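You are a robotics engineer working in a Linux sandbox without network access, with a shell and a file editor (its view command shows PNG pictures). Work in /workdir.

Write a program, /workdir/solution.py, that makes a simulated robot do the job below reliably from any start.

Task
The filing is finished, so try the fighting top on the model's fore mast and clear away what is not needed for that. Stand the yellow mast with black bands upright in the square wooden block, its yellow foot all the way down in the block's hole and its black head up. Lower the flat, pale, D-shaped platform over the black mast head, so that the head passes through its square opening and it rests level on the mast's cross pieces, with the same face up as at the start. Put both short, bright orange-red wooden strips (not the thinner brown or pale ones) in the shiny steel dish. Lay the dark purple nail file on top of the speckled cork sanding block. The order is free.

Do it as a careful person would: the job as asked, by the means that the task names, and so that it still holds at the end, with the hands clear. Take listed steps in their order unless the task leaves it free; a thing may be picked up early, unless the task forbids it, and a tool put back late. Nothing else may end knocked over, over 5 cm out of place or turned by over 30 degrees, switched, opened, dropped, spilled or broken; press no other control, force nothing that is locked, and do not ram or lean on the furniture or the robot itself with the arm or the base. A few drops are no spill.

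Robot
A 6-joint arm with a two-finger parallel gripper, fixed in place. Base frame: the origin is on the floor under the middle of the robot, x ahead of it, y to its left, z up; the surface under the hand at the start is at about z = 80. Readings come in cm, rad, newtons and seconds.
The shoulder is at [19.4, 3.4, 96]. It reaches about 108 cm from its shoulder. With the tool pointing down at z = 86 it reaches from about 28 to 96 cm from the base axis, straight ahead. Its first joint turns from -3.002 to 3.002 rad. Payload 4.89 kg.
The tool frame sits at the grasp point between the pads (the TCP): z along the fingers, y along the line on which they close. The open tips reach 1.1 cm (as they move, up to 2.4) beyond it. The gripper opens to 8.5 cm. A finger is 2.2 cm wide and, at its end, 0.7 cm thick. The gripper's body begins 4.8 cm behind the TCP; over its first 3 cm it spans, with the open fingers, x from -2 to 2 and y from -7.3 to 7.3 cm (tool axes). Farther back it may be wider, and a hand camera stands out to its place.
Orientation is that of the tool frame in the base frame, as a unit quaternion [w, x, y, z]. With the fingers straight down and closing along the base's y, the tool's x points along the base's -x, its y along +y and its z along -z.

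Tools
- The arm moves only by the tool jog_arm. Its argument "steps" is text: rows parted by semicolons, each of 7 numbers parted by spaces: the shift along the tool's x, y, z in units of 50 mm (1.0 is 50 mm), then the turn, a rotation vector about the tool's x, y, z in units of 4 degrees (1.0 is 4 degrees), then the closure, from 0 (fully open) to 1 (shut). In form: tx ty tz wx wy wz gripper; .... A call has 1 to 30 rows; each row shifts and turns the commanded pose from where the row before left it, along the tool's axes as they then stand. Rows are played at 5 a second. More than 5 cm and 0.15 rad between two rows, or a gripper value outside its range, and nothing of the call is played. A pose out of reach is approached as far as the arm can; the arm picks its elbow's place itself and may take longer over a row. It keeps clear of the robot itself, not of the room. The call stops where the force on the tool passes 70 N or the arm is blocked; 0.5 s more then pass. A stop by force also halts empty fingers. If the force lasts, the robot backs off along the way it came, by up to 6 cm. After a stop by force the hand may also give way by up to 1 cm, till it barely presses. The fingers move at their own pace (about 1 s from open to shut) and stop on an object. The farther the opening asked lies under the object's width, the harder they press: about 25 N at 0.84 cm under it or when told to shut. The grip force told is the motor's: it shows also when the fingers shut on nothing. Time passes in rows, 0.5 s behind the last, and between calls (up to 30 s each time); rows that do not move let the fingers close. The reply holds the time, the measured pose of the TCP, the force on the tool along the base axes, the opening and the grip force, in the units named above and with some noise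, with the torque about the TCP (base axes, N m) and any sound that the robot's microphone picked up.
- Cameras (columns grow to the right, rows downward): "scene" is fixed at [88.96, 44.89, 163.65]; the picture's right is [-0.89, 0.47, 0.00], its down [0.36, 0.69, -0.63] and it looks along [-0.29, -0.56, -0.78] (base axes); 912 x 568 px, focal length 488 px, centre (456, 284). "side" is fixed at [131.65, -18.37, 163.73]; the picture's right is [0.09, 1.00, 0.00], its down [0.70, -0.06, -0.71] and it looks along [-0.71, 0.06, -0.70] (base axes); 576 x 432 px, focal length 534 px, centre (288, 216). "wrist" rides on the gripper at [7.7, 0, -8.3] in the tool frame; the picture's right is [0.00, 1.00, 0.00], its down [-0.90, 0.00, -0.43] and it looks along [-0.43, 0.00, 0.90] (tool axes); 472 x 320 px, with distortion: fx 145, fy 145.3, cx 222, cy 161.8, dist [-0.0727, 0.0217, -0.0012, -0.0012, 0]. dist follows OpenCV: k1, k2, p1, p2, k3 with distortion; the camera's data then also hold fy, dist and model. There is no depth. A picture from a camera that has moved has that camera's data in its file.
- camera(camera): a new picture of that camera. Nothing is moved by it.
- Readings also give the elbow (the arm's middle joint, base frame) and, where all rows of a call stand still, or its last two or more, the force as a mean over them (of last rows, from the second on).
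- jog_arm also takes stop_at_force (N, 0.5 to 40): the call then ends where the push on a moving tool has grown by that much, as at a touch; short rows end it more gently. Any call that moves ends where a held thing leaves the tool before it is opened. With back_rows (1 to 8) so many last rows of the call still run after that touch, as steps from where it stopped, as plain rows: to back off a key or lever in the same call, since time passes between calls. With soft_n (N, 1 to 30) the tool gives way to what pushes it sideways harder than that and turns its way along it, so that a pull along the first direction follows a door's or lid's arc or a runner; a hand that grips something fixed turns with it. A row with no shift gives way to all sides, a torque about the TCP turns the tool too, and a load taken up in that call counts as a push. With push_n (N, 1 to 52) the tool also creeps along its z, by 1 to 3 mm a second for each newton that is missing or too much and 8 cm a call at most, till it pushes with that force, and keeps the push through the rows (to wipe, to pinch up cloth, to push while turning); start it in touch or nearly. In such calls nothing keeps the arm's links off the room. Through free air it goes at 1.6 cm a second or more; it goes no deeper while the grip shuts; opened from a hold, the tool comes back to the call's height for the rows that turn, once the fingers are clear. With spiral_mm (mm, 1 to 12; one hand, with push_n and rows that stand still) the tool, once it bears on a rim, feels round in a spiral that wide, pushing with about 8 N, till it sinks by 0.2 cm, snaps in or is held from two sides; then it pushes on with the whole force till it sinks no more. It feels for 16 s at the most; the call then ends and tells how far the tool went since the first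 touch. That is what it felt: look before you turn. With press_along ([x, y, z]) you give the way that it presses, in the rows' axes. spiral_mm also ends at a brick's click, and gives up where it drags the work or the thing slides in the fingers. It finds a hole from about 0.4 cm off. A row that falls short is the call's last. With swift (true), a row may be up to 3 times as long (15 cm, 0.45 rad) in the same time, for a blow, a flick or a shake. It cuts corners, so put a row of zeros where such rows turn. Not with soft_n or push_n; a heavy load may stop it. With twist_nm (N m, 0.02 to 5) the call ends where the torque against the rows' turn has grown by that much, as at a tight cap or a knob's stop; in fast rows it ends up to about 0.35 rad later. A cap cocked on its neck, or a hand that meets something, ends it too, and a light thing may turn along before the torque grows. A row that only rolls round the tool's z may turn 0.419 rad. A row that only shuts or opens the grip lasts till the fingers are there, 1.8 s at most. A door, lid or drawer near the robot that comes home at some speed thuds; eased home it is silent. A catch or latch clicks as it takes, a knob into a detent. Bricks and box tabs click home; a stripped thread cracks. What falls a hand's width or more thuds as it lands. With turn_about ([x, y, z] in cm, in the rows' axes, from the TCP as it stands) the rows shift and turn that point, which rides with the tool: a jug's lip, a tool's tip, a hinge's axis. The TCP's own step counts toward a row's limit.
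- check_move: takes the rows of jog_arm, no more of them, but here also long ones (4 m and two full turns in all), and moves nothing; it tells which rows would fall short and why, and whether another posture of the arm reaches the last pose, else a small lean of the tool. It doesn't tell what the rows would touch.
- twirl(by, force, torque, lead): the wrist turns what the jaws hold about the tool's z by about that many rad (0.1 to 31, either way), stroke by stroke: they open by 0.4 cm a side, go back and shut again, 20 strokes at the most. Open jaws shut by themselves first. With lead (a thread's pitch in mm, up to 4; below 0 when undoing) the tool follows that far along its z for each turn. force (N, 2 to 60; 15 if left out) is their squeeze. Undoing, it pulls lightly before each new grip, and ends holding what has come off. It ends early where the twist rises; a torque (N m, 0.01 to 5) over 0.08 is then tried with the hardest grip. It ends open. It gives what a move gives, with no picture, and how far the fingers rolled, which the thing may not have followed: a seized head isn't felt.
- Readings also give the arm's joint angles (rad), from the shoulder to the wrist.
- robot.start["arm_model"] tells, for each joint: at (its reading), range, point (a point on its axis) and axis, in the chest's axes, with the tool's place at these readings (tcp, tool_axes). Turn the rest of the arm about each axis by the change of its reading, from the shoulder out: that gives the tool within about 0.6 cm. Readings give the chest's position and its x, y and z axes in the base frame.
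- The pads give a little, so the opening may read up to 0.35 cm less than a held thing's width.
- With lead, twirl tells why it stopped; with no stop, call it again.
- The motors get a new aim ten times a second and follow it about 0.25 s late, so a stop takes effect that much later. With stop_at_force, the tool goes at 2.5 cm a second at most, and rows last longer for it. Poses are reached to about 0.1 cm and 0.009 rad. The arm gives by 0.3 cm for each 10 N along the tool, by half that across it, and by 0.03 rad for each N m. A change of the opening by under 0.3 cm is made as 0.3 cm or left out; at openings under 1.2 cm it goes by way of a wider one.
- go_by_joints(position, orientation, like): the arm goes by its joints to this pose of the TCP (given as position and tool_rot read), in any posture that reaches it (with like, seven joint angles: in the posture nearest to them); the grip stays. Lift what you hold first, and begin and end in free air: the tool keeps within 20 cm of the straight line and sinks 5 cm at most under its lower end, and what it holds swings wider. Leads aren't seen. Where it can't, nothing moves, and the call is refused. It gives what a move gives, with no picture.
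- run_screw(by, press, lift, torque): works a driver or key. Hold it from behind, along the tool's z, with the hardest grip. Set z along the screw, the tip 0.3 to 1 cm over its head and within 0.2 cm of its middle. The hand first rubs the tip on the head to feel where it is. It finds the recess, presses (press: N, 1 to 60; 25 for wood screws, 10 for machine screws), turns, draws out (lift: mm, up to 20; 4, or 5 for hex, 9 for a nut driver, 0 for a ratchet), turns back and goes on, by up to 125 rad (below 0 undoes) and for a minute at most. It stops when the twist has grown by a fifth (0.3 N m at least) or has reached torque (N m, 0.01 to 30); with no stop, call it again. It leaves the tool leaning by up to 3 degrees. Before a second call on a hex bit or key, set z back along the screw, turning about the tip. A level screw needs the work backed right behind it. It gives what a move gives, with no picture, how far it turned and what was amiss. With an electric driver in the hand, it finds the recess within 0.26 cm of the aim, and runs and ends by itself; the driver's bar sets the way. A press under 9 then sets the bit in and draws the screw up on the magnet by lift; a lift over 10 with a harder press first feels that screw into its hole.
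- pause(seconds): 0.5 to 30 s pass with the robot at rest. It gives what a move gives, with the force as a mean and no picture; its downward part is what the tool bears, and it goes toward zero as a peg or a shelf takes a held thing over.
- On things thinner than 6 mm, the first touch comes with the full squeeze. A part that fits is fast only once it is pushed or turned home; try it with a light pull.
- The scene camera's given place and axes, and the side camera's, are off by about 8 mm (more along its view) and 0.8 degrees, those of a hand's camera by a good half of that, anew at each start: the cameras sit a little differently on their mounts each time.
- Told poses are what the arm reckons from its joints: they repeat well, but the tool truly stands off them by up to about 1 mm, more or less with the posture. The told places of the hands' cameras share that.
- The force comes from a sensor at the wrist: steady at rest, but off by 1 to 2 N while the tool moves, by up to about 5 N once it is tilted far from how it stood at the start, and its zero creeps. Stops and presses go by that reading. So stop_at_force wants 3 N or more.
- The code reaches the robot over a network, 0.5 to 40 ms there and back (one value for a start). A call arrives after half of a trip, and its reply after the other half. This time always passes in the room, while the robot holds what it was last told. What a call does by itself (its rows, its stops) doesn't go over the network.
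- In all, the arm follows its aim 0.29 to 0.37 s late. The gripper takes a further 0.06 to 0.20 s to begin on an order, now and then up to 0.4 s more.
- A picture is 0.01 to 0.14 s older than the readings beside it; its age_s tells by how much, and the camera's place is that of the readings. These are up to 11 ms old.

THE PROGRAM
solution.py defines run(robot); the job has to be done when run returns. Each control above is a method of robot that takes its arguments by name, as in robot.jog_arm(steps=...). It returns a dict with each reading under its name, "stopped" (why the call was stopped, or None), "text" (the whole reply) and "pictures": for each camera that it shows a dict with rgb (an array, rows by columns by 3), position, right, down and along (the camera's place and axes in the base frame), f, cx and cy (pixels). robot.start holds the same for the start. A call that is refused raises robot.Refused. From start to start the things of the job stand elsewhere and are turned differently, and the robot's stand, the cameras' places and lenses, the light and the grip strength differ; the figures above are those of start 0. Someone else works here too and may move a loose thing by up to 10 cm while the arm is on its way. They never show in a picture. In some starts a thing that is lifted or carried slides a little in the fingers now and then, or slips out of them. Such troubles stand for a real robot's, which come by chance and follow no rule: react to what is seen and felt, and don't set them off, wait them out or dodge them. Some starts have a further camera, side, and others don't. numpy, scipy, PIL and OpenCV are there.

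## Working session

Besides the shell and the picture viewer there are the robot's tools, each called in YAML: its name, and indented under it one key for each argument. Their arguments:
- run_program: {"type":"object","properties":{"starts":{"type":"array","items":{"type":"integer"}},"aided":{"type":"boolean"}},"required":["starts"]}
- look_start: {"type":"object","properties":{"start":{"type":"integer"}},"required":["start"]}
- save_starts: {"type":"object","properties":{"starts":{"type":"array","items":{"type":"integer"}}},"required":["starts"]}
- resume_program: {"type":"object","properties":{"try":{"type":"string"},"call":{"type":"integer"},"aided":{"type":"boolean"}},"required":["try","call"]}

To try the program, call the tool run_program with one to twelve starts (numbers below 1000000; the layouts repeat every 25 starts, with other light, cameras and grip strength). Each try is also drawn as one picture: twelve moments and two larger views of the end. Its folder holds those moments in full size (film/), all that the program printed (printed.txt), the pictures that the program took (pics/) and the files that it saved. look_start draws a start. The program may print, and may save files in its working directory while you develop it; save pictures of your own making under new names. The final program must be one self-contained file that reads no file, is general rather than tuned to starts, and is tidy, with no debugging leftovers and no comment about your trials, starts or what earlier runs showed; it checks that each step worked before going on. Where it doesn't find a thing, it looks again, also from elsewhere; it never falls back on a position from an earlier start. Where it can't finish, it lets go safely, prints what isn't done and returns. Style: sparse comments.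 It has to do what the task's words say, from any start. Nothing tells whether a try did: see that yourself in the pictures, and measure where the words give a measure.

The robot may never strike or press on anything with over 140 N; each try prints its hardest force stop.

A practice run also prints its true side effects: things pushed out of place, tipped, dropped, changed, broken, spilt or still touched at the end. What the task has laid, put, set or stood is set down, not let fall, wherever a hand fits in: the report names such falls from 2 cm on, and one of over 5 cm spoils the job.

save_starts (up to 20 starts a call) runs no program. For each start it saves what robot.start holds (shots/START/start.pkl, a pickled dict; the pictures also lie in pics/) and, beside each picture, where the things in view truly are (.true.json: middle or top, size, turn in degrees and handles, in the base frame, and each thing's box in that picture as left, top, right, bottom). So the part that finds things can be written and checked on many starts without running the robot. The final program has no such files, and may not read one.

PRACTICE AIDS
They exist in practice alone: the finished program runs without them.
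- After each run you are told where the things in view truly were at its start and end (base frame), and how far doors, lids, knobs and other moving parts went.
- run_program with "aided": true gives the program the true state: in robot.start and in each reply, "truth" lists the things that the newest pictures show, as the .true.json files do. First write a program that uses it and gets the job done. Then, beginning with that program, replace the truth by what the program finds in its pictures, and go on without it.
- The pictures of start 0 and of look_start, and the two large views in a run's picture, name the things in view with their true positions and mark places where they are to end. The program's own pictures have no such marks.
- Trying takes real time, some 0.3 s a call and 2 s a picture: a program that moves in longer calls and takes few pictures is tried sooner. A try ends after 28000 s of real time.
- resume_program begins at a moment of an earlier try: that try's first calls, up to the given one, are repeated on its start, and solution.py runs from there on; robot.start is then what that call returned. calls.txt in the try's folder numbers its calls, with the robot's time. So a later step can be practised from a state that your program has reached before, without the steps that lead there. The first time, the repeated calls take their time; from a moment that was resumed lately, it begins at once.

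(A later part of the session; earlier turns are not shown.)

View /workdir/v/a.png

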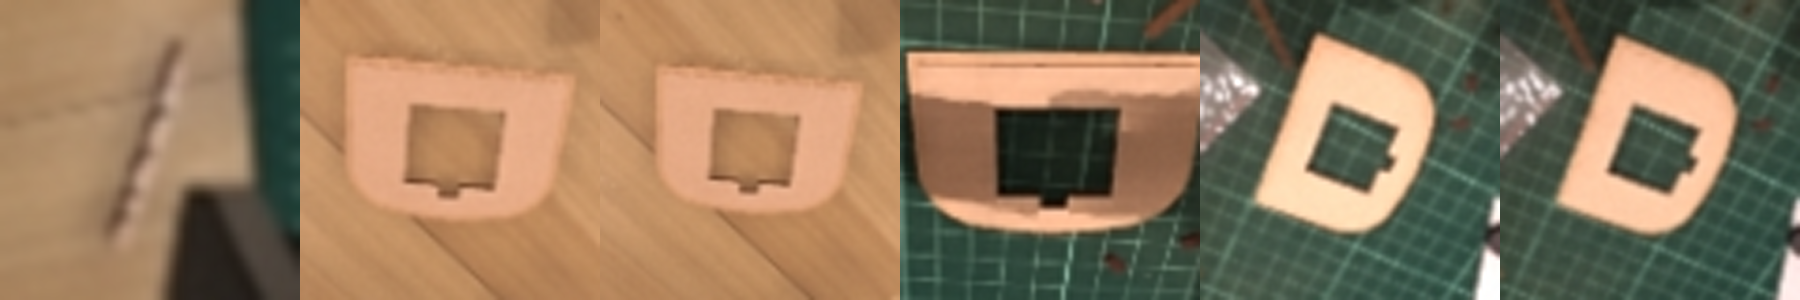

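```bash
cd /workdir && cat build.sh && cat src/a_head.py src/b_arm.py
```

```text
#!/bin/sh
cd /workdir
if [ "$1" = final ]; then cat src/[a-z]_*.py > solution.py; else cat src/[a-z]_*.py dev.py > solution.py; fi
python3 -m py_compile solution.py && wc -l solution.py
"""Clear the strips and the nail file away, stand the fore mast in its block and fit the fighting top.

Lengths are in cm and angles in rad, in the base frame unless a name says otherwise.
"""
import itertools
from collections import namedtuple
from contextlib import suppress

import cv2
import numpy as np
from scipy.ndimage import gaussian_filter, map_coordinates
from scipy.optimize import least_squares
from scipy.spatial.transform import Rotation

UP = np.array([0.0, 0.0, 1.0])

JAW = 8.5
TIP_REACH = ([0.0, 1.3, 2.6, 4.3, 6.0, 7.3, 8.5], [2.40, 2.41, 2.38, 2.21, 1.87, 1.52, 1.09])
PAD_HALF = 1.1
FINGER = 0.7
CRUISE = 7.5
HOVER = 2.5
ROOM = 3.0

BENCH = 80.0
WOOD = np.array([0.26, -0.33, 5.0])
MAT = (59, 45)
MAT_THICK = 0.3
STRIP = (5.4, 0.5)
FILE = (17.8, 1.9)
TOP = (5.7, 7.4)
CORK = (11.0, 6.2, 3.0)
DISH = (5.15, 2.9)
DISH_FLOOR = 1.0
BLOCK = (7.6, 4.2)
HOLE = (1.18, 3.4)
MAST_LENGTH = 29.5
MAST_RADIUS = 0.54
MAST_BANDS = 6.2 + 2.4 * np.arange(7)
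MAST_TREES = 24.2
MAST_GRIP = 7.4
MAST_TILT = np.radians(4.9)
MAST_ANGLE = np.pi / 4


class Trouble(Exception):
    """A step did not work; it may be tried again."""


class Blocked(Trouble):
    """The arm has no clear way to a pose, and has not moved."""


class Missing(Trouble):
    """A thing was not found anywhere."""


class Dropped(Trouble):
    """What was carried is no longer in the fingers."""


def rot(v):
    return cv2.Rodrigues(np.asarray(v, float))[0]


def rotvec(R):
    return Rotation.from_matrix(R).as_rotvec()


def unit(v):
    return np.asarray(v, float) / np.linalg.norm(v)


def heading(yaw):
    return np.array([np.cos(yaw), np.sin(yaw), 0.0])


def bearing(v):
    return np.arctan2(v[1], v[0])


def wrap(angle, period=2 * np.pi):
    return (angle + period / 2) % period - period / 2


def at_height(p, z):
    return np.array([p[0], p[1], z], float)


def apart(a, b):
    return np.hypot(a[0] - b[0], a[1] - b[1])


def facing(yaw, pitch=0.0):
    """Fingers down with the camera toward yaw, then swung toward the camera's side by pitch."""
    return np.c_[heading(yaw), heading(yaw - np.pi / 2), -UP] @ rot([0, pitch, 0])


def tip_reach(width):
    return float(np.interp(width, *TIP_REACH))


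class Model:
    """Kinematics and a capsule outline of the arm."""

    def __init__(self, start):
        model = start["arm_model"]
        origin = np.array(start["chest position"], float)
        self.used = [i for i, axis in enumerate(model["axis"]) if np.linalg.norm(axis) > 0.5]
        self.zero, self.limits, points, self.axes = (
            np.array(model[key], float)[self.used] for key in ("at", "range", "point", "axis"))
        self.points = points + origin
        self.tcp = np.array(model["tcp"], float) + origin
        self.tool = Rotation.from_matrix(np.array(model["tool_axes"], float).T).as_matrix()
        self.base = self.points[0]

    def forward(self, q):
        R, t, points, axes = np.eye(3), np.zeros(3), [], []
        for point, axis, angle in zip(self.points, self.axes, q - self.zero):
            points.append(R @ point + t)
            axes.append(R @ axis)
            turn = rot(axis * angle)
            t, R = t + R @ (point - turn @ point), R @ turn
        return R @ self.tcp + t, R @ self.tool, np.array(points), np.array(axes)

    def inverse(self, p, R, q):
        """Joint angles for a pose, followed on from q; None where they'd pass a limit."""
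        for _ in range(25):
            here, turn, points, axes = self.forward(q)
            error = np.r_[p - here, 30 * cv2.Rodrigues(R @ turn.T)[0].ravel()]
            if error @ error < 4e-4:
                margin = np.array([0.05, 0.05, 0.15, 0.05, 0.05, 0.08])
                inside = np.all(q > self.limits[:, 0] + margin) and np.all(q < self.limits[:, 1] - 0.06)
                return q if inside and abs(np.sin(q[4])) > 0.25 else None
            J = np.r_[np.cross(axes, here - points).T, 30 * axes.T]
            step = np.linalg.solve(J.T @ J + 0.3 * np.eye(6), J.T @ error)
            q = q + step * min(1.0, 0.4 / np.abs(step).max())
        return None

    def capsules(self, q, width):
        """(end, end, radius) for the arm's links, and for the hand."""
        p, R, P, A = self.forward(q)
        elbow = P[2] + A[1] * ((P[1] - P[2]) @ A[1])
        links = [(P[0] - 18 * UP, P[0], 8.0), (P[0], P[1], 7.0), (P[1], elbow, 5.5), (elbow, P[2], 6.0),
                 (P[2], P[3], 4.0), (P[3] - 1.5 * A[3], P[4], 4.2), (P[4] + 1.5 * A[4], P[4] - 10 * A[4], 4.2)]
        y = width / 2 + 0.6
        hand = [((0, 0, -25.5), (0, 0, -9), 4.2), ((0, 0, -12), (7.7, 0, -9.5), 2.8),
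                ((0, -5.2, -5), (0, 5.2, -5), 2.2), ((0, y, -3), (0, y, 1.2), 1.3), ((0, -y, -3), (0, -y, 1.2), 1.3)]
        return links, [(p + R @ a, p + R @ b, r) for a, b, r in hand]


def gap(points, capsules):
    """The least distance between points and capsules."""
    a, b, r = (np.array(part)[:, None] for part in zip(*capsules))
    along = np.clip(((points - a) * (b - a)).sum(-1) / ((b - a) ** 2).sum(-1), 0, 1)
    return (np.linalg.norm(points - a - along[..., None] * (b - a), axis=-1) - r).min()


class Arm:
    """Moves the tool. (p, R) is the commanded pose, (true_p, true_R) the measured one."""

    def __init__(self, robot):
        self.robot = robot
        self.model = Model(robot.start)
        self.closure = 0.0
        self.load = None
        self.gripped = 0.0
        self.obstacle = None
        self.machines = None
        self.read(robot.start)
        self.p, self.R = self.true_p, self.true_R

    def read(self, reply):
        self.true_p = np.array(reply["position"], float)
        self.true_R = Rotation.from_quat(np.roll(reply["tool_rot"], -1)).as_matrix()
        self.q = np.array(reply["joint angles"], float)[self.model.used]
        self.width = reply["grip_width"]
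        self.force = np.array(reply["contact_force"], float)

    def split(self, p, R):
        """A tool orientation as a lean and a yaw; the yaw is counted so that the wrist stays in range."""
        axis = np.cross(-UP, R[:, 2])
        lean = axis * np.arccos(np.clip(-R[2, 2], -1, 1)) / max(np.linalg.norm(axis), 1e-9)
        out = p - 24 * R[:, 2] - self.model.base
        middle = bearing(out) - np.arcsin(min(1, 13.3 / np.hypot(*out[:2]))) + np.pi
        return lean, middle + wrap(bearing(rot(-lean) @ R[:, 0]) - middle)

    def line(self, start, end, step=4.0, ease=False):
        """Poses from start (left out) to end."""
        (lean0, yaw0), (lean1, yaw1) = self.split(*start), self.split(*end)
        turn = np.hypot(np.linalg.norm(lean1 - lean0), yaw1 - yaw0)
        count = max(1, int(np.ceil(max(np.linalg.norm(end[0] - start[0]) / step, turn / 0.12))))
        shares = np.ones(count)
        if ease and count > 1:
            shares = np.r_[0.35, 0.7, np.ones(count - 2), 0.7, 0.35]
        return [(start[0] + t * (end[0] - start[0]), rot(lean0 + t * (lean1 - lean0)) @ facing(yaw0 + t * (yaw1 - yaw0)))
                for t in np.cumsum(shares) / shares.sum()]

    def posture(self, p, R):
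        out = p - self.model.base
        q1 = bearing(out) - np.arcsin(min(1, 13.3 / np.hypot(*out[:2])))
        return self.model.inverse(p, R, np.array([q1, 0.4, 1.6, 2.0, np.pi / 2, q1 + np.pi - self.split(p, R)[1]]))

    def room(self, p, R, q=None, obstacle=None):
        """How far arm, hand and load keep from each other, the machines and the standing mast; -inf out of reach."""
        q = self.posture(p, R) if q is None else q
        if q is None:
            return -np.inf
        obstacle = self.obstacle if obstacle is None else obstacle
        links, hand = self.model.capsules(q, JAW)
        room = gap(np.array([hand[1][1], p]), links[:5]) - 3
        if self.load is not None:
            load = p + self.load.points @ R.T
            room = min(room, gap(load, links))
            hand += [(point, point + 0.01, 0.5) for point in load]
        return min([room] + [gap(points, links + hand) - 0.5 for points in (obstacle, self.machines) if points is not None])

    def hang(self, R):
        """How far the hand and its load reach below the TCP."""
        points = [(PAD_HALF, 0, 2.4), (-PAD_HALF, 0, 2.4), (10.5, 0, -7.5)]
        points = np.array(points if self.load is None else points + list(self.load.points))
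        return -(points @ R[2]).min()

    def within_reach(self, p, R):
        inward = unit(at_height(self.model.base - p, 0))
        spots = (p + inward * shift for shift in (0, 1, 2, 3.5, 5, 7, 10, 14, 18, -2, -4))
        return next((spot for spot in spots if self.posture(spot, R) is not None), p)

    def routes(self, p, R):
        """Ways to a pose as lists of corners: up, across and down, the low ones first."""
        start = (self.p, self.R)
        low = BENCH + CRUISE + max(self.hang(turn) for _, turn in [start] + self.line(start, (p, R), 50))
        heights = [low, low + 8, low + 16]
        if self.obstacle is not None:
            heights.append(low - BENCH - CRUISE + self.obstacle[:, 2].max() + 4)
        for swing, height in itertools.product((0, 0.35, -0.35), heights):
            if swing and self.obstacle is None:
                return
            corners = []
            for spot, turn in (start, (p, R)):
                raised = at_height(spot, max(spot[2], height))
                if spot[2] < low - 3:
                    corners.append((at_height(spot, spot[2] + 2.5), turn))
                corners.append((self.within_reach(raised, turn), turn))
                if spot is p and spot[2] < low - 3:
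                    corners[-2:] = corners[:-3:-1]
                if spot is not p and swing:
                    aside = self.model.base + rot(swing * UP) @ (at_height(raised, height) - self.model.base)
                    corners.append((self.within_reach(aside, turn), turn))
            yield corners + [(p, R)]

    def travel(self, p, R):
        """Go to a pose by the first way on which everything keeps clear."""
        best, most = None, -np.inf
        wanted = min(ROOM, self.room(self.p, self.R, self.q) - 0.2, self.room(p, R) - 0.2)
        for corners in self.routes(p, R):
            poses, q, room = [], self.q, np.inf
            for corner in corners:
                last = poses[-1] if poses else (self.p, self.R)
                if np.linalg.norm(corner[0] - last[0]) > 0.01 or np.abs(corner[1] - last[1]).max() > 1e-3:
                    poses += self.line(last, corner, ease=True)
            for pose in poses:
                q = self.model.inverse(*pose, q)
                room = -np.inf if q is None else min(room, self.room(*pose, q))
                if room <= most:
                    break
            if room > most:
                best, most = poses, room
            if most >= wanted:
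                break
        if best is None or most < min(1.0, wanted):
            raise Blocked("no clear way for the arm")
        self.play(best + [(p, R)])

    def reach(self, poses):
        """Go to the first of the poses that has room and a clear way; returns its number."""
        for number, (p, R) in enumerate(poses):
            if self.room(p, R) >= ROOM:
                with suppress(Blocked):
                    self.travel(p, R)
                    return number
        raise Blocked("no room for the arm")

    def play(self, poses, guard=None):
        """Run through the poses, one a row. Returns True where the guard ended it at a touch."""
        for first in range(0, len(poses), 30):
            part, rows, (p, R) = poses[first:first + 30], [], (self.p, self.R)
            for next_p, next_R in part:
                row = np.r_[R.T @ (next_p - p) / 5, np.degrees(rotvec(R.T @ next_R)) / 4, self.closure]
                rows.append(" ".join(f"{value:.6f}" for value in row))
                p, R = next_p, next_R
            options = {"stop_at_force": guard} if guard else {}
            reply = self.robot.jog_arm(steps="; ".join(rows), **options)
            self.read(reply)
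            why = reply["stopped"]
            lost = "left the tool" in (why or "") or self.width < 0.55 * self.gripped
            if why and guard and "as was asked" in why and not lost:
                way = unit(p - self.p)
                self.p, self.R = self.p + way * ((self.true_p - self.p) @ way), R
                return True
            astray = np.linalg.norm(self.true_p - p) > 0.4 or np.linalg.norm(rotvec(R.T @ self.true_R)) > 0.02
            settled = first + 30 >= len(poses) and np.linalg.norm(self.force) < 4
            self.p, self.R = (self.true_p, self.true_R) if why or (astray and settled) else (p, R)
            if lost:
                self.load, self.gripped = None, 0.0
                raise Dropped("it slipped out of the fingers")
            if why or np.linalg.norm(self.force) > 15:
                raise Trouble(f"the arm met something ({why})")
        return False

    def move(self, p, R=None, step=3.0, guard=None):
        """A straight move."""
        end = (np.asarray(p, float), self.R if R is None else R)
        return self.play(self.line((self.p, self.R), end, step, ease=not guard) + [end], guard)

    def lower(self, z, guard=3.0, slow=0.8):
        """Go straight down to z, gently over the last part. Returns True at a touch."""
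        if self.p[2] > z + slow + 0.2 and self.move(at_height(self.p, z + slow), step=0.4, guard=guard + 1):
            return True
        return self.move(at_height(self.p, z), step=0.1, guard=guard)

    def open_to(self, width):
        self.closure = float(np.clip(1 - width / JAW, 0, 1))
        self.load, self.gripped = None, 0.0
        self.play([(self.p, self.R)])

    def shut(self):
        self.closure = 1.0
        self.play([(self.p, self.R)] * 2)
```

```bash
cd /workdir && cat src/c_see.py
```

```text
def ramp(x, zero, one):
    return np.clip((x - zero) / (one - zero), 0, 1)


def band(x, low, high, soft):
    return ramp(x, low - soft, low) * ramp(x, high + soft, high)


def blur(image, sigma):
    return cv2.GaussianBlur(image, (0, 0), sigma)


def speckle(light):
    """Fine contrast that has no direction, unlike wood grain and edges."""
    light = blur(light, 0.6)
    gx, gy = (cv2.Sobel(light - blur(light, 2.0), cv2.CV_32F, dx, 1 - dx) / 8 for dx in (1, 0))
    xx, yy, xy = (blur(product, 2.0) for product in (gx * gx, gy * gy, gx * gy))
    return np.sqrt(np.maximum((xx + yy) / 2 - np.hypot((xx - yy) / 2, xy), 0))


# How well each pixel fits a material, 0 to 1. Colours are log ratios, counted from the bench's wood.
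CUES = {
    "wood": lambda v: band(v.red, -0.05, 0.09, 0.05) * band(v.blue, -0.08, 0.05, 0.04) * ramp(v.light, -1.2, -0.9),
    "green": lambda v: ramp(v.red, -0.28, -0.42) * ramp(v.blue, 0.34, 0.27),
    "bare": lambda v: np.maximum(v.cue("wood"), v.cue("green")),
    "red": lambda v: ramp(v.red, 0.08, 0.27) * band(v.blue, -0.08, 0.16, 0.08),
    "purple": lambda v: ramp(np.minimum(v.red + 0.25, v.blue - 0.33), 0.04, 0.14),
    "yellow": lambda v: ramp(v.blue, -0.05, -0.14) * band(v.red, -0.08, 0.09, 0.06),
    "pale": lambda v: band(v.blue, 0.085, 0.18, 0.05) * band(v.red, -0.11, 0.02, 0.08) * ramp(v.light, -0.9, -0.6),
    "steel": lambda v: band(v.blue, 0.14, 0.31, 0.07) * band(v.red, -0.25, -0.07, 0.07),
    "dark": lambda v: ramp(v.light, -0.5, -1.2),
    "black": lambda v: ramp(v.light, -0.25, -0.55) * ramp(v.blue, 0.08, 0.2) * ramp(v.red, -0.44, -0.34),
    "cork": lambda v: (ramp(speckle(v.light), 0.003, 0.009) * band(blur(v.blue, 1.5), -0.13, -0.045, 0.04)
                       * band(blur(v.red, 1.5), -0.02, 0.08, 0.04)),
}


class View:
    """A picture and its camera. fix corrects the camera's told place and axes, in its own frame."""

    def __init__(self, picture, fix=np.zeros(6), wood=WOOD, hand=None):
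        self.rgb = np.asarray(picture["rgb"], np.float32)
        self.told_p = np.array(picture["position"], float)
        self.told_R = Rotation.from_matrix(np.c_[picture["right"], picture["down"], picture["along"]]).as_matrix()
        self.focal = np.array([picture["f"], picture.get("fy", picture["f"])])
        self.middle = np.array([picture["cx"], picture["cy"]]) - 0.5
        self.dist = np.array(picture.get("dist", np.zeros(5)), float)
        self.hand = hand
        self.develop(fix, wood)

    def place(self, fix):
        self.p, self.R = self.told_p + self.told_R @ fix[:3], self.told_R @ rot(fix[3:])

    def develop(self, fix, wood):
        self.place(fix)
        self.wood = wood
        red, green, blue = cv2.split(np.log(self.rgb + 8))
        self.red, self.blue = blur(red - green, 0.6) - float(wood[0]), blur(blue - green, 0.6) - float(wood[1])
        self.light = green - float(wood[2])
        self.cues = {}
        self.clear = np.pad(np.ones(np.subtract(green.shape, 4), np.float32), 2)
        if self.hand is not None:
            self.mask_hand(*self.hand)

    def mask_hand(self, p, R, width):
        tip, y = tip_reach(width), width / 2
        joint = min(y + 3.0, 6.9)
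        parts = ([(1.15, y, tip), (1.15, y + 0.8, tip), (1.3, y, tip - 4.0), (1.3, y + 1.7, tip - 3.4)],
                 [(1.5, y, tip - 4.0), (1.6, joint - 1.4, tip - 3.7), (1.6, joint + 0.4, tip - 5.6),
                  (2.0, 0.6, -8.5), (2.0, 5.5, -8.5)],
                 [(1.4, -3.2, -4.8), (1.4, 3.2, -4.8), (2.0, -3.2, -8.0), (2.0, 3.2, -8.0)])
        for part, side in itertools.product(parts, (1, -1)):
            self.hide(p + np.concatenate([np.multiply(part, (front, side, 1)) for front in (1, -1)]) @ R.T)

    def hide(self, corners, margin=1):
        hull = cv2.convexHull(np.round(self.pixel(corners)).astype(np.int32))
        cv2.fillConvexPoly(self.clear, hull, 0)
        cv2.polylines(self.clear, [hull], True, 0, 2 * margin)

    def cue(self, name):
        if name not in self.cues:
            how, _, rest = name.partition(" ")
            image = CUES[name](self) if not rest else 1 - self.cue(rest) if how == "not" else blur(self.cue(rest), 1.3)
            self.cues[name] = image.astype(np.float32)
        return self.cues[name]

    def distort(self, x, y):
        k1, k2, p1, p2, k3 = self.dist
        r = x * x + y * y
        gain = 1 + r * (k1 + r * (k2 + r * k3))
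        return x * gain + 2 * p1 * x * y + p2 * (r + 2 * x * x), y * gain + p1 * (r + 2 * y * y) + 2 * p2 * x * y

    def pixel(self, points):
        q = (points - self.p) @ self.R
        flat = np.clip(q[..., :2] / np.maximum(q[..., 2:], 1e-3), -3, 3)
        return np.stack(self.distort(flat[..., 0], flat[..., 1]), -1) * self.focal + self.middle

    def on_plane(self, pixels, z):
        wanted = (pixels - self.middle) / self.focal
        flat = wanted.copy()
        for _ in range(12):
            flat += 0.9 * (wanted - np.stack(self.distort(flat[..., 0], flat[..., 1]), -1))
        rays = np.concatenate([flat, np.ones_like(flat[..., :1])], -1) @ self.R.T
        return self.p + rays * (z - self.p[2]) / rays[..., 2:]

    def sample(self, image, points):
        """The image's values at points in the room, and whether the camera sees those points."""
        where = np.moveaxis(self.pixel(points), -1, 0)[::-1]
        return map_coordinates(image, where, order=1), map_coordinates(self.clear, where, order=0)


def grid(centre, half, pitch, yaw=0.0):
    """Points on a level plane, as rows (y) by columns (x)."""
    x, y = (pitch * np.arange(-round(h / pitch), round(h / pitch) + 1) for h in np.broadcast_to(half, 2))
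    return centre + x[None, :, None] * heading(yaw) + y[:, None, None] * heading(yaw + np.pi / 2)


def chart(views, cue, points, unseen=0.0):
    """A cue at the points, taken mostly from the nearest camera that sees each."""
    total, weights = 1e-9 * unseen, 1e-9
    for view in views:
        value, seen = view.sample(view.cue(cue), points)
        weight = seen * (30 / np.linalg.norm(points - view.p, axis=-1)) ** 6
        total, weights = total + weight * value, weights + weight
    return (total / weights).astype(np.float32)


def patch(x0, x1, y0, y1, nx, ny, z=0.0):
    return np.array([(x, y, z) for x in np.linspace(x0, x1, nx) for y in np.linspace(y0, y1, ny)])


def arc(radius, count=32, start=0.0, span=2 * np.pi):
    return np.array([radius * heading(start + span * k / count) for k in range(count)])


def bar(cue, length, width, inset, outset):
    """A rectangle of one material with something else on each of its sides."""
    x, y, count = length / 2, width / 2, int(2 * length)
    inside = patch(inset - x, x - inset, inset - y, y - inset, count, 2 + int(width))
    sides = [patch(inset - x, x - inset, s * (y + outset), s * (y + outset), count, 1) for s in (1, -1)]
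    ends = [patch(s * (x + outset), s * (x + outset + 0.4), -y / 2, y / 2, 2, 4) for s in (1, -1)]
    return [(cue, inside)] + [("not " + cue, points) for points in sides + ends]


def top_outline(grow):
    """The platform's edge: straight toward +x, rounded toward -x."""
    x, y = TOP[0] / 2 + grow, TOP[1] / 2 + grow
    angles = np.linspace(-1.45, 1.45, 22)
    bow = np.c_[-0.3 - (x - 0.3) * np.cos(angles) ** 0.6, y * np.sign(angles) * np.abs(np.sin(angles)) ** 0.8, 0 * angles]
    return np.concatenate([bow, patch(0, x - 0.3, -y, y, 5, 2), patch(x, x, -y, y, 1, 14)])


def top_opening(grow):
    x, y = 1.42 + grow, 1.55 + grow
    return np.concatenate([patch(-x, x, -y, y, 6, 2), patch(-x, x, 0.8, 1.2, 2, 2), patch(-x, x, -1.2, -0.8, 2, 2)]) + (0.07, 0, 0)


def along_mast(stations, across, tilt=MAST_TILT):
    """Points on a lying mast, counted from its foot, in a frame at its grip with x toward the foot."""
    return np.array([((MAST_GRIP - s) * np.cos(tilt), y, (s - MAST_GRIP) * np.sin(tilt))
                     for s in stations for y in across])


class Shape:
    """Materials expected at points of a thing's own frame, whose origin is rise above what it lies on."""

    def __init__(self, rise, period, pitch, parts, enough):
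        self.rise, self.period, self.pitch, self.parts, self.enough = rise, period, pitch, parts, enough
        self.radius = max(np.linalg.norm(points, axis=1).max() for _, points in parts)
        self.span = np.abs(np.concatenate([points for _, points in parts]))[:, :2].max(0)
        self.middle = (parts[0][1][:, 0].min() + parts[0][1][:, 0].max()) / 2 if period else 0.0
        self.level_parts = [(cue, points) for cue, points in parts if abs(points[:, 2].mean()) < 1]

    def rate(self, view, poses, z, how="", unseen=0.5):
        """For each pose (x, y, yaw), how well each part matches."""
        cos, sin = np.cos(poses[:, 2:]), np.sin(poses[:, 2:])
        marks = []
        for cue, points in self.parts:
            x, y, up = points.T
            room = np.stack(np.broadcast_arrays(poses[:, :1] + cos * x - sin * y, poses[:, 1:2] + sin * x + cos * y, z + up), -1)
            value, seen = view.sample(view.cue(how + cue), room)
            marks.append(((value * seen).sum(1) + unseen * 0.04 * len(points)) / (seen.sum(1) + 0.04 * len(points)))
        return np.array(marks)

    def refine(self, view, rough, unseen=0.5):
        """The best fit near a rough one; parts out of sight score as unseen."""
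        pose, z = np.array([*rough.p[:2], rough.yaw]), rough.p[2]
        moves = np.array(list(itertools.product((0, -1, 1), repeat=3))) * (1, 1, bool(self.period) / self.radius)
        for step in np.repeat((0.3, 0.15, 0.07, 0.03), 4):
            poses = pose + step * moves
            pose = poses[self.blend(self.rate(view, poses, z, "soft "), self.parts).argmax()]
        return Thing(np.array([pose[0], pose[1], z]), pose[2], self.rate(view, pose[None], z, "", unseen).min())

    @staticmethod
    def blend(marks, parts):
        return np.exp(np.average(np.log(marks + 0.05), 0, [len(points) ** 0.5 for _, points in parts]))

    def search(self, views, centre, reach, z, count):
        """The best few poses within reach of a centre, as Things."""
        rim = int(self.radius / self.pitch) + 2
        points = grid(at_height(centre, z), reach + rim * self.pitch, self.pitch)
        charts = {cue: chart(views, cue, points, 0.4) for cue in {cue for cue, _ in self.level_parts}}
        cue, own = self.parts[0]
        spread = max(self.pitch, np.linalg.norm(own, axis=1).min()) / self.pitch
        near = cv2.dilate(np.uint8(charts[cue] > 0.45), np.ones((2 * int(spread) + 1,) * 2))
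        rows, columns = np.nonzero(near * (np.linalg.norm(points - at_height(centre, z), axis=-1) < reach))
        flat = rows * points.shape[1] + columns
        best, yaws = np.zeros(len(flat)), np.zeros(len(flat))
        for yaw in np.arange(0, self.period or 1e-3, 2 * self.pitch / self.radius):
            marks, live = [], np.arange(len(flat))
            for cue, own in self.level_parts:
                shifts = np.round(own @ rot(yaw * UP).T / self.pitch).astype(int) @ (1, points.shape[1], 0)
                marks.append(charts[cue].ravel()[flat[live, None] + shifts].mean(1))
                keep = marks[-1] > 0.2
                marks, live = [mark[keep] for mark in marks], live[keep]
            if len(live):
                score = np.sqrt(self.blend(np.array(marks), self.level_parts) * np.min(marks, 0))
                better = score > best[live]
                best[live[better]], yaws[live[better]] = score[better], yaw
        spots, found = points[rows, columns], []
        while len(found) < count and best.any():
            k = best.argmax()
            found.append(Thing(spots[k], yaws[k], best[k]))
            best[self.covers(found[-1], spots)] = 0
        return found

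    def covers(self, thing, points):
        return np.all(np.abs((points - thing.p) @ rot(thing.yaw * UP))[..., :2] < self.span, -1)

    def settle(self, view, rough):
        """The best fit near a rough one, or near its half turn."""
        turned = Thing(rough.p + 2 * self.middle * heading(rough.yaw), rough.yaw + np.pi, 0)
        fits = [self.refine(view, thing) for thing in ([rough, turned] if self.period > np.pi else [rough])]
        return max(fits, key=lambda fit: fit.score)

    def find(self, view, centre, reach, z, count=3):
        """The sure matches in one picture, the best first."""
        fits = [self.settle(view, rough) for rough in self.search([view], centre, reach, z, count)]
        sure = []
        for fit in sorted(fits, key=lambda fit: -fit.score):
            if fit.score > self.enough and not any(self.covers(other, fit.p) for other in sure):
                sure.append(fit)
        return sure


Thing = namedtuple("Thing", "p yaw score")

SHAPES = {
    "strip": Shape(0.2, np.pi, 0.2, bar("red", *STRIP, 0.13, 0.26), 0.6),
    "file": Shape(0.2, np.pi, 0.35, bar("purple", *FILE, 0.35, 0.2), 0.62),
    "laid file": Shape(CORK[2] + 0.2, np.pi, 0.35, bar("purple", *FILE, 0.35, 0.2)
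                       + [("cork", np.concatenate([patch(-3, 3, s * 1.8, s * 2.4, 9, 3) for s in (1, -1)]))], 0.55),
    "cork": Shape(CORK[2], np.pi, 0.5, bar("cork", *CORK[:2], 0.3, 0.45), 0.6),
    "top": Shape(0.2, 2 * np.pi, 0.3, [
        ("pale", top_outline(-0.2)), ("pale", top_opening(0.2)),
        ("not pale", top_opening(-0.2)), ("not pale", top_outline(0.2))], 0.55),
    "dish": Shape(DISH[1], 0, 0.4, [("steel", np.concatenate([arc(DISH[0] - 0.5), arc(3.0, 16), arc(1.0, 6)]))]
                  + [("not steel", arc(DISH[0] + 0.5, 6, k * np.pi / 3, np.pi / 3)) for k in range(6)]
                  + [("bare", arc(DISH[0] + 2.2))], 0.55),
    "block": Shape(BLOCK[1], 0, 0.2, [("dark", arc(0.35, 8))] + [
        ("wood", np.concatenate([arc(r, 5, k * np.pi / 2, np.pi / 2) for r in (1.3, 2.2, 3.2)])) for k in range(4)], 0.7),
    "mast": Shape(MAST_RADIUS + MAST_GRIP * np.sin(MAST_TILT), 2 * np.pi, 0.35, [
        ("yellow", along_mast(np.r_[0.4, 1.4, 2.6, MAST_BANDS[0] + 1.2 + 2.4 * np.arange(-1, 7)], (-0.3, 0.3))),
        ("not yellow", along_mast(np.arange(1, 22, 1.5), (-0.85, 0.85))),
        ("not yellow", along_mast((-0.5, -0.8), (-0.3, 0.3))),
        ("black", along_mast(np.arange(26.6, 29, 0.4), (-0.15, 0.15)))], 0.62),
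    "head": Shape(BLOCK[1] - HOLE[1] + MAST_LENGTH - 0.5, 0, 0.15, [
        ("black", arc(0.3, 8)), ("not black", arc(0.85, 16)), ("not black", arc(1.4, 16))], 0.8),
}


def find_mat(views, centre):
    """The rectangle of the mat's size that holds the most green; its y axis points toward the centre."""
    best = Thing(centre, 0.0, 0.0)
    for yaw in np.radians(np.arange(0, 180, 2)):
        points = grid(at_height(centre, BENCH + MAT_THICK), 130, 1.0, yaw)
        share = cv2.blur(chart(views, "green", points, 0.3), MAT)
        if share.max() > best.score:
            best = Thing(points.reshape(-1, 3)[share.argmax()], yaw, share.max())
    return best._replace(yaw=best.yaw + np.pi * ((centre - best.p) @ heading(best.yaw + np.pi / 2) < 0))


def patch_shifts(first, second, half, slack, least):
    """Where square patches of one chart lie in another: (row, column) and shift (x, y), in cells."""
    (a, a_seen), (b, b_seen) = first, second
    rim = half + slack
    for row, column in itertools.product(range(rim, len(a) - rim, half), repeat=2):
        small, large = (np.s_[row - r:row + r + 1, column - r:column + r + 1] for r in (half, rim))
        if not (a_seen[small].all() and b_seen[small].all()):
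            continue
        match = cv2.matchTemplate(b[large], a[small], cv2.TM_CCOEFF_NORMED)
        _, peak, _, (x, y) = cv2.minMaxLoc(match)
        if peak < least or not (0 < x < 2 * slack and 0 < y < 2 * slack):
            continue
        m = match[y - 1:y + 2, x - 1:x + 2]
        skew = (m[0, 2] + m[2, 0] - m[0, 0] - m[2, 2]) / 4
        curve = np.array([[2 * peak - m[1, 0] - m[1, 2], skew], [skew, 2 * peak - m[0, 1] - m[2, 1]]])
        flat, sharp = np.linalg.eigvalsh(curve)
        if flat > 0.2 * sharp:
            slope = np.array([m[1, 2] - m[1, 0], m[2, 1] - m[0, 1]]) / 2
            yield (row, column), np.subtract((x, y), slack) + np.linalg.solve(curve, slope)


def calibrate(views, centre):
    """The hand camera's error of place and aim, from making its pictures of the mat agree; and the misfit left."""
    fix, misfit = np.zeros(6), np.inf
    for lines, half, slack, pitch in ((0, 4, 2.0, 0.2), (0, 3, 0.8, 0.1), (1, 2, 0.35, 0.07), (1, 2, 0.25, 0.07)):
        points, charts = grid(centre, 24, pitch), []
        for view in views:
            view.develop(fix, view.wood)
            view.clear = cv2.erode(view.clear, np.ones((7, 7) if fix.any() else (21, 21)))
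            image, seen = view.sample(view.light - blur(view.light, 3) if lines else view.red, points)
            seen = (seen > 0) & (np.linalg.norm(points - view.p, axis=-1) < (30 if lines else 45))
            if lines:
                seen &= view.sample(blur(view.red, 1), points)[0] < -0.33
            charts.append((image, seen))
        pairs = []
        for i, j in itertools.combinations(range(len(views)), 2):
            found = list(patch_shifts(charts[i], charts[j], int(half / pitch), int(slack / pitch), 0.5 if lines else 0.8))
            if found:
                here = np.array([points[cell] for cell, _ in found])
                there = here + pitch * np.array([(*shift, 0) for _, shift in found])
                pairs.append((views[i], views[i].pixel(here), views[j], views[j].pixel(there)))
        if sum(len(pair[1]) for pair in pairs) < 12:
            return fix, np.inf

        def errors(trial):
            for view in views:
                view.place(trial)
            gaps = [(a.on_plane(at_a, centre[2]) - b.on_plane(at_b, centre[2]))[:, :2].ravel() for a, at_a, b, at_b in pairs]
            return np.concatenate(gaps + [0.05 * trial[:3], 3 * trial[3:]])

        fit = least_squares(errors, fix, loss="soft_l1", f_scale=0.04 if lines else 0.1, x_scale=[1] * 3 + [0.02] * 3)
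        fix, misfit = fit.x, np.median(np.abs(fit.fun))
    return fix, misfit


def edge(view, points, normal, low, high, rising=True):
    """How far along the normal from a row of points the picture steps from dark to bright, and by how much."""
    offsets = np.arange(low - 0.25, high + 0.25, 0.01)
    where = np.moveaxis(view.pixel(points + offsets[:, None, None] * normal), -1, 0)[::-1]
    profile = map_coordinates(view.rgb[..., 1], where, order=3).mean(1)
    slope = gaussian_filter(profile, 4, order=1) * (1 if rising else -1)
    peak = 25 + slope[25:-25].argmax()
    near = np.s_[peak - 25:peak + 26]
    weight = np.maximum(slope[near] - 0.35 * slope[peak], 1e-9)
    return np.average(offsets[near], weights=weight), slope[near].sum() / profile[near].max()


def row(middle, way, half, count=9):
    return middle + np.linspace(-half, half, count)[:, None] * way


def square_block(view, block):
    """The block with its yaw, from its clearest top edge, and with the middle of its hole, from the hole's edges."""
    yaws = np.radians(np.arange(0, 360, 1.5))
    sides = np.array([row(block.p + BLOCK[0] / 2 * heading(yaw), heading(yaw + np.pi / 2), 3.2, 17) for yaw in yaws])
    out = np.array([heading(yaw) for yaw in yaws])[:, None]
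    step = view.sample(view.light, sides - 0.25 * out)[0] - view.sample(view.light, sides + 0.25 * out)[0]
    contrast = (np.abs(step.mean(1)) - step.std(1) / 2).clip(0).reshape(4, -1)
    best = contrast.sum(0).argmax()
    side = contrast[:, best].argmax() * contrast.shape[1] + best
    yaw, rising = yaws[side], step[side].mean() < 0
    for _ in range(2):
        out, along = heading(yaw), heading(yaw + np.pi / 2)
        right, left = (edge(view, row(block.p + BLOCK[0] / 2 * out + s * along, along, 1.2), out, -0.4, 0.4, rising)[0]
                       for s in (-2.0, 2.0))
        yaw += np.arctan2(right - left, 4.0)
    p = block.p
    for way in [heading(yaw + k * np.pi / 2) for k in (0, 1, 0, 1)]:
        ahead, behind = (edge(view, row(p, np.cross(UP, way), 0.3), s * way, 0.25, 0.95)[0] for s in (1, -1))
        p = p + way * (ahead - behind) / 2
    return Thing(p, yaw, block.score)


def band_shift(view, foot, axis, bands=MAST_BANDS):
    """How far the mast's black bands stand toward the head from where they are expected, and how clear they are."""
    shifts = np.arange(-1.15, 1.15, 0.02)
    side = unit(np.cross(axis, view.p - foot))
    front = foot + MAST_RADIUS * np.cross(side, axis)
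    stations = shifts[:, None, None, None] + np.reshape(bands, (-1, 1, 1)) + np.array([-0.4, 0, 0.4])[:, None]
    light = view.sample(view.light, front + stations[..., None] * axis + np.array([-0.15, 0.15])[:, None] * side)[0].mean(-1)
    depth = (np.minimum(light[..., 0], light[..., 2]) - light[..., 1]).clip(-0.1, 0.6).mean(1)
    depth = gaussian_filter(depth, 3)
    return shifts[depth.argmax()], depth.max()


def foot_on_block(view, guess, yaw, limit):
    """The middle of the mast's foot as it stands on the block, less than limit ahead of the guess."""
    ahead, left = heading(yaw), heading(yaw + np.pi / 2)
    foot = guess
    for reach in (0.45, 0.25):
        face = row(foot + MAST_RADIUS * ahead + 1.2 * UP, UP, 0.5)
        (plus, _), (minus, _) = (edge(view, face, s * left, MAST_RADIUS - reach, MAST_RADIUS + reach) for s in (1, -1))
        foot = foot + left * (plus - minus) / 2
    front, contrast = edge(view, row(foot + MAST_RADIUS * ahead, left, 0.3), ahead, -2.0, limit)
    if contrast < 0.15 or not 0.9 < plus + minus < 1.45:
        raise Trouble("the mast's foot can't be made out")
    return foot + front * ahead
```

```bash
cd /workdir && cat src/d_scout.py
```

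```text
NAMES = {"strip": "orange strip", "file": "nail file", "top": "platform", "cork": "sanding block",
         "dish": "dish", "block": "wooden block", "mast": "mast"}

# Looks over the bench: along the mat, toward the robot, height, turn and pitch of the hand.
BENCH_LOOKS = ((36, 28, 22, 0, 0.25), (0, 26, 22, 0, 0.25), (-36, 26, 22, 0, 0.25), (-18, 2, 18, 0, 0), (8, -2, 18, 0, 0))
MAT_LOOKS = ((0, 8, 13, -np.pi / 2, 0), (0, 8, 13, np.pi / 2, 0), (0, 8, 16, 0, 0.35))

# Room left for the machines at the back of the bench, beyond the mat's ends: along, toward the robot, height.
MACHINES = (((-56, -45), (-20, 3), (3, 25)), ((-76, -64), (4, 22), (3, 14)), ((41, 56), (-20, 5), (3, 17)))


def outline(length, width):
    return patch(-length / 2, length / 2, -width / 2, width / 2, 2 + int(length / 4), 2)


OUTLINES = {
    "strip": outline(*STRIP),
    "file": outline(*FILE),
    "top": outline(*TOP),
    "mast": along_mast(np.linspace(0, MAST_LENGTH, 12), [0]),
    "upright": np.outer(np.linspace(0, MAST_LENGTH, 12), UP),
}


class Load:
    """A held thing, with its origin and axes in the tool frame."""

    def __init__(self, name, origin, axes):
        self.name, self.origin, self.axes = name, origin, axes
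        self.points = origin + OUTLINES[name] @ axes.T

    def pose(self, p, yaw):
        """The tool's pose that holds the thing level at p."""
        R = rot(yaw * UP) @ self.axes.T
        return p - R @ self.origin, R


class Scout:
    """Finds things with the hand camera."""

    def __init__(self, arm):
        self.arm = arm
        self.fix, self.wood = np.zeros(6), WOOD
        self.mat = None
        self.views, self.known = [], {}

    def shoot(self):
        arm = self.arm
        picture = arm.robot.camera(camera="wrist")["pictures"]["wrist"]
        view = View(picture, self.fix, self.wood, (arm.true_p, arm.true_R, arm.width))
        if arm.load and arm.load.name in ("strip", "file", "top"):
            self.follow_load(view)
            view.hide(arm.true_p + arm.load.points @ arm.true_R.T, 6)
        return view

    def follow_load(self, view):
        """See whether a flat thing has shifted in the fingers."""
        arm, load = self.arm, self.arm.load
        axes = arm.true_R @ load.axes
        if axes[2, 2] > 0.998:
            shape = SHAPES[load.name]
            fit = shape.refine(view, Thing(arm.true_p + arm.true_R @ load.origin, bearing(axes[:, 0]), 0), 0.9)
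            if fit.score > shape.enough:
                origin = arm.true_R.T @ (fit.p - arm.true_p)
                arm.load = Load(load.name, origin * (1, 0, 1), load.axes)

    def from_mat(self, p):
        return ((p - self.mat.p) @ rot(self.mat.yaw * UP))[..., :2]

    def on_mat(self, p, margin=0.0):
        return np.all(np.abs(self.from_mat(p)) < np.divide(MAT, 2) + margin, -1)

    def in_work_area(self, p):
        """On or near the mat, or on the bench before it."""
        along, toward = self.from_mat(p)
        return self.on_mat(p, 11) or (abs(along) < 62 and 8 < toward < 58) or (abs(along) < 75 and 24 < toward < 58)

    def surface(self, name, p):
        """The height of what a thing would lie on at p."""
        if name in ("strip", "file", "top"):
            for under, radius, height in (("dish", 3.5, DISH_FLOOR), ("block", 3.8, BLOCK[1]), ("cork", 4.0, CORK[2])):
                if under in self.known and apart(p, self.known[under].p) < radius:
                    return BENCH + height
        return BENCH + MAT_THICK * self.on_mat(p)

    def rest(self, name, thing):
        return thing._replace(p=at_height(thing.p, self.surface(name, thing.p) + SHAPES[name].rise))

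    def sweep(self, looks):
        views = []
        for along, toward, height, turn, pitch in looks:
            spot = self.mat.p + rot(self.mat.yaw * UP) @ (along, toward, height)
            R = facing(self.mat.yaw + np.pi / 2 + turn, pitch)
            with suppress(Blocked):
                self.arm.reach((self.arm.within_reach(spot + rise * UP, R), R) for rise in (0, 8, 16))
                views.append(self.shoot())
        return views

    def get_bearings(self):
        """Find the mat, look over the bench and calibrate the hand camera's place and colours."""
        arm, base = self.arm, self.arm.model.base
        views = [View(picture) for name, picture in arm.robot.start["pictures"].items() if name != "wrist"]
        self.mat = find_mat(views, base)
        for swing in (-0.3, 0.3, -0.9, 0.9):
            if self.mat.score < 0.5:
                arm.travel(at_height(base + 55 * heading(swing), BENCH + 30), facing(swing + np.pi, 0.4))
                views.append(self.shoot())
                self.mat = find_mat(views, base)
        if self.mat.score < 0.4:
            raise Missing("the cutting mat was not found")
        boxes = [list(itertools.product(*(np.linspace(*span, 5) for span in box))) for box in MACHINES]
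        arm.machines = self.mat.p + np.concatenate(boxes) @ rot(self.mat.yaw * UP).T
        self.views = self.sweep(BENCH_LOOKS)
        for shift in (0, -10, 10):
            self.views += self.sweep([(along + shift, *rest) for along, *rest in MAT_LOOKS])
            close = [view for view in self.views if self.on_mat(view.p)]
            self.fix, misfit = calibrate(close, self.mat.p + 4 * heading(self.mat.yaw + np.pi / 2))
            if misfit < 0.025:
                break
        border = grid(at_height(self.mat.p, BENCH) + 33 * heading(self.mat.yaw + np.pi / 2), (35, 6), 0.5, self.mat.yaw)
        samples = []
        for view in self.views:
            view.develop(self.fix, np.zeros(3))
            (red, seen), (blue, _), (light, _) = (view.sample(image, border) for image in (view.red, view.blue, view.light))
            samples.append(np.stack([red, blue, light], -1)[seen > 0])
        self.wood = np.median(np.concatenate(samples), 0)
        for view in self.views:
            view.develop(self.fix, self.wood)

    def leads(self, name):
        """Where the pictures of the whole bench suggest a thing, the likeliest first."""
        shape, fits = SHAPES[name], []
        middle = self.mat.p + 15 * heading(self.mat.yaw + np.pi / 2)
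        for rough in shape.search(self.views, middle, 75, BENCH + shape.rise, 12):
            if self.in_work_area(rough.p):
                nearest = sorted(self.views, key=lambda view: apart(view.p, rough.p))[:3]
                fits.append(max((shape.settle(view, self.rest(name, rough)) for view in nearest), key=lambda fit: fit.score))
        return sorted((fit for fit in fits if fit.score > 0.3), key=lambda fit: -fit.score)

    def look_at(self, name, thing):
        """A picture from a hand's length away; a long thing runs across it where there is room for that."""
        arm, shape = self.arm, SHAPES[name]
        p = thing.p + 1.5 * shape.middle * heading(thing.yaw)
        yaw = bearing(arm.model.base - p)
        if shape.period and shape.radius > 5:
            yaw += wrap(thing.yaw + np.pi / 2 - yaw, np.pi)
        if arm.closure and not arm.load:
            arm.open_to(JAW)
        options = itertools.product((0, 0.35, -0.3, 0.7), (11, 18), (0, 0.8, -0.8, 1.6, -1.6))
        turns = ((facing(yaw + turn, pitch), distance) for pitch, distance, turn in options)
        arm.reach((p - distance * R[:, 2], R) for R, distance in turns)
        return self.shoot()

    def inspect(self, name, lead, wanted):
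        """Look closely near a lead. Returns the thing and its picture, or None."""
        shape = SHAPES[name]
        for _ in range(3):
            lead = self.rest(name, lead)
            view = self.look_at(name, lead)
            found = [shape.refine(view, self.rest(name, fit)) for fit in shape.find(view, lead.p, 14, lead.p[2], 4)]
            found = [fit for fit in found if fit.score > shape.enough and wanted(fit) and self.in_work_area(fit.p)]
            if not found:
                return None
            lead, last = max(found, key=lambda fit: fit.score - 0.01 * apart(fit.p, lead.p)), lead
            if apart(lead.p, last.p) < 4:
                self.known[name] = lead
                return lead, view
        return None

    def locate(self, name, wanted=lambda thing: True):
        """A thing and a close picture of it: from where it was last, else from where it seems to be."""
        for source in ("memory", "survey", "new survey"):
            if source == "new survey":
                self.views = self.sweep(BENCH_LOOKS) or self.views
            leads = self.leads(name) if source != "memory" else [self.known[name]] if name in self.known else []
            tried = []
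            for lead in filter(wanted, leads):
                if len(tried) < (2 if source == "survey" else 4) and all(apart(lead.p, p) > 8 for p in tried):
                    tried.append(lead.p)
                    with suppress(Blocked):
                        if found := self.inspect(name, lead, wanted):
                            return found
        raise Missing(f"the {NAMES[name]} was not found")

    def confirm(self, name, thing):
        """The thing as seen from here, provided that it is still in its place."""
        fit = SHAPES[name].refine(self.shoot(), thing, 0.9)
        if fit.score < SHAPES[name].enough - 0.05 or apart(fit.p, thing.p) > 1.2:
            raise Trouble(f"the {NAMES[name]} is not where it was")
        return fit

    def free_spots(self, size, yaw):
        """Places where a rectangle lies wholly on bare mat or bench, the nearest to the hand first."""
        points = grid(self.mat.p, 55, 0.5, yaw)
        bare = np.uint8(blur(chart(self.views, "bare", points), 1.0) > 0.7)
        along, toward = np.moveaxis(self.from_mat(points), -1, 0)
        bare[(np.abs(along) > MAT[0] / 2 + 5) | (toward > MAT[1] / 2 + 20) | (toward < -MAT[1] / 2)] = 0
        free = cv2.erode(bare, np.ones((int(2 * size[1]), int(2 * size[0]))))
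        return sorted(points[::3, ::3][free[::3, ::3] > 0], key=lambda p: apart(p, self.arm.p))
```

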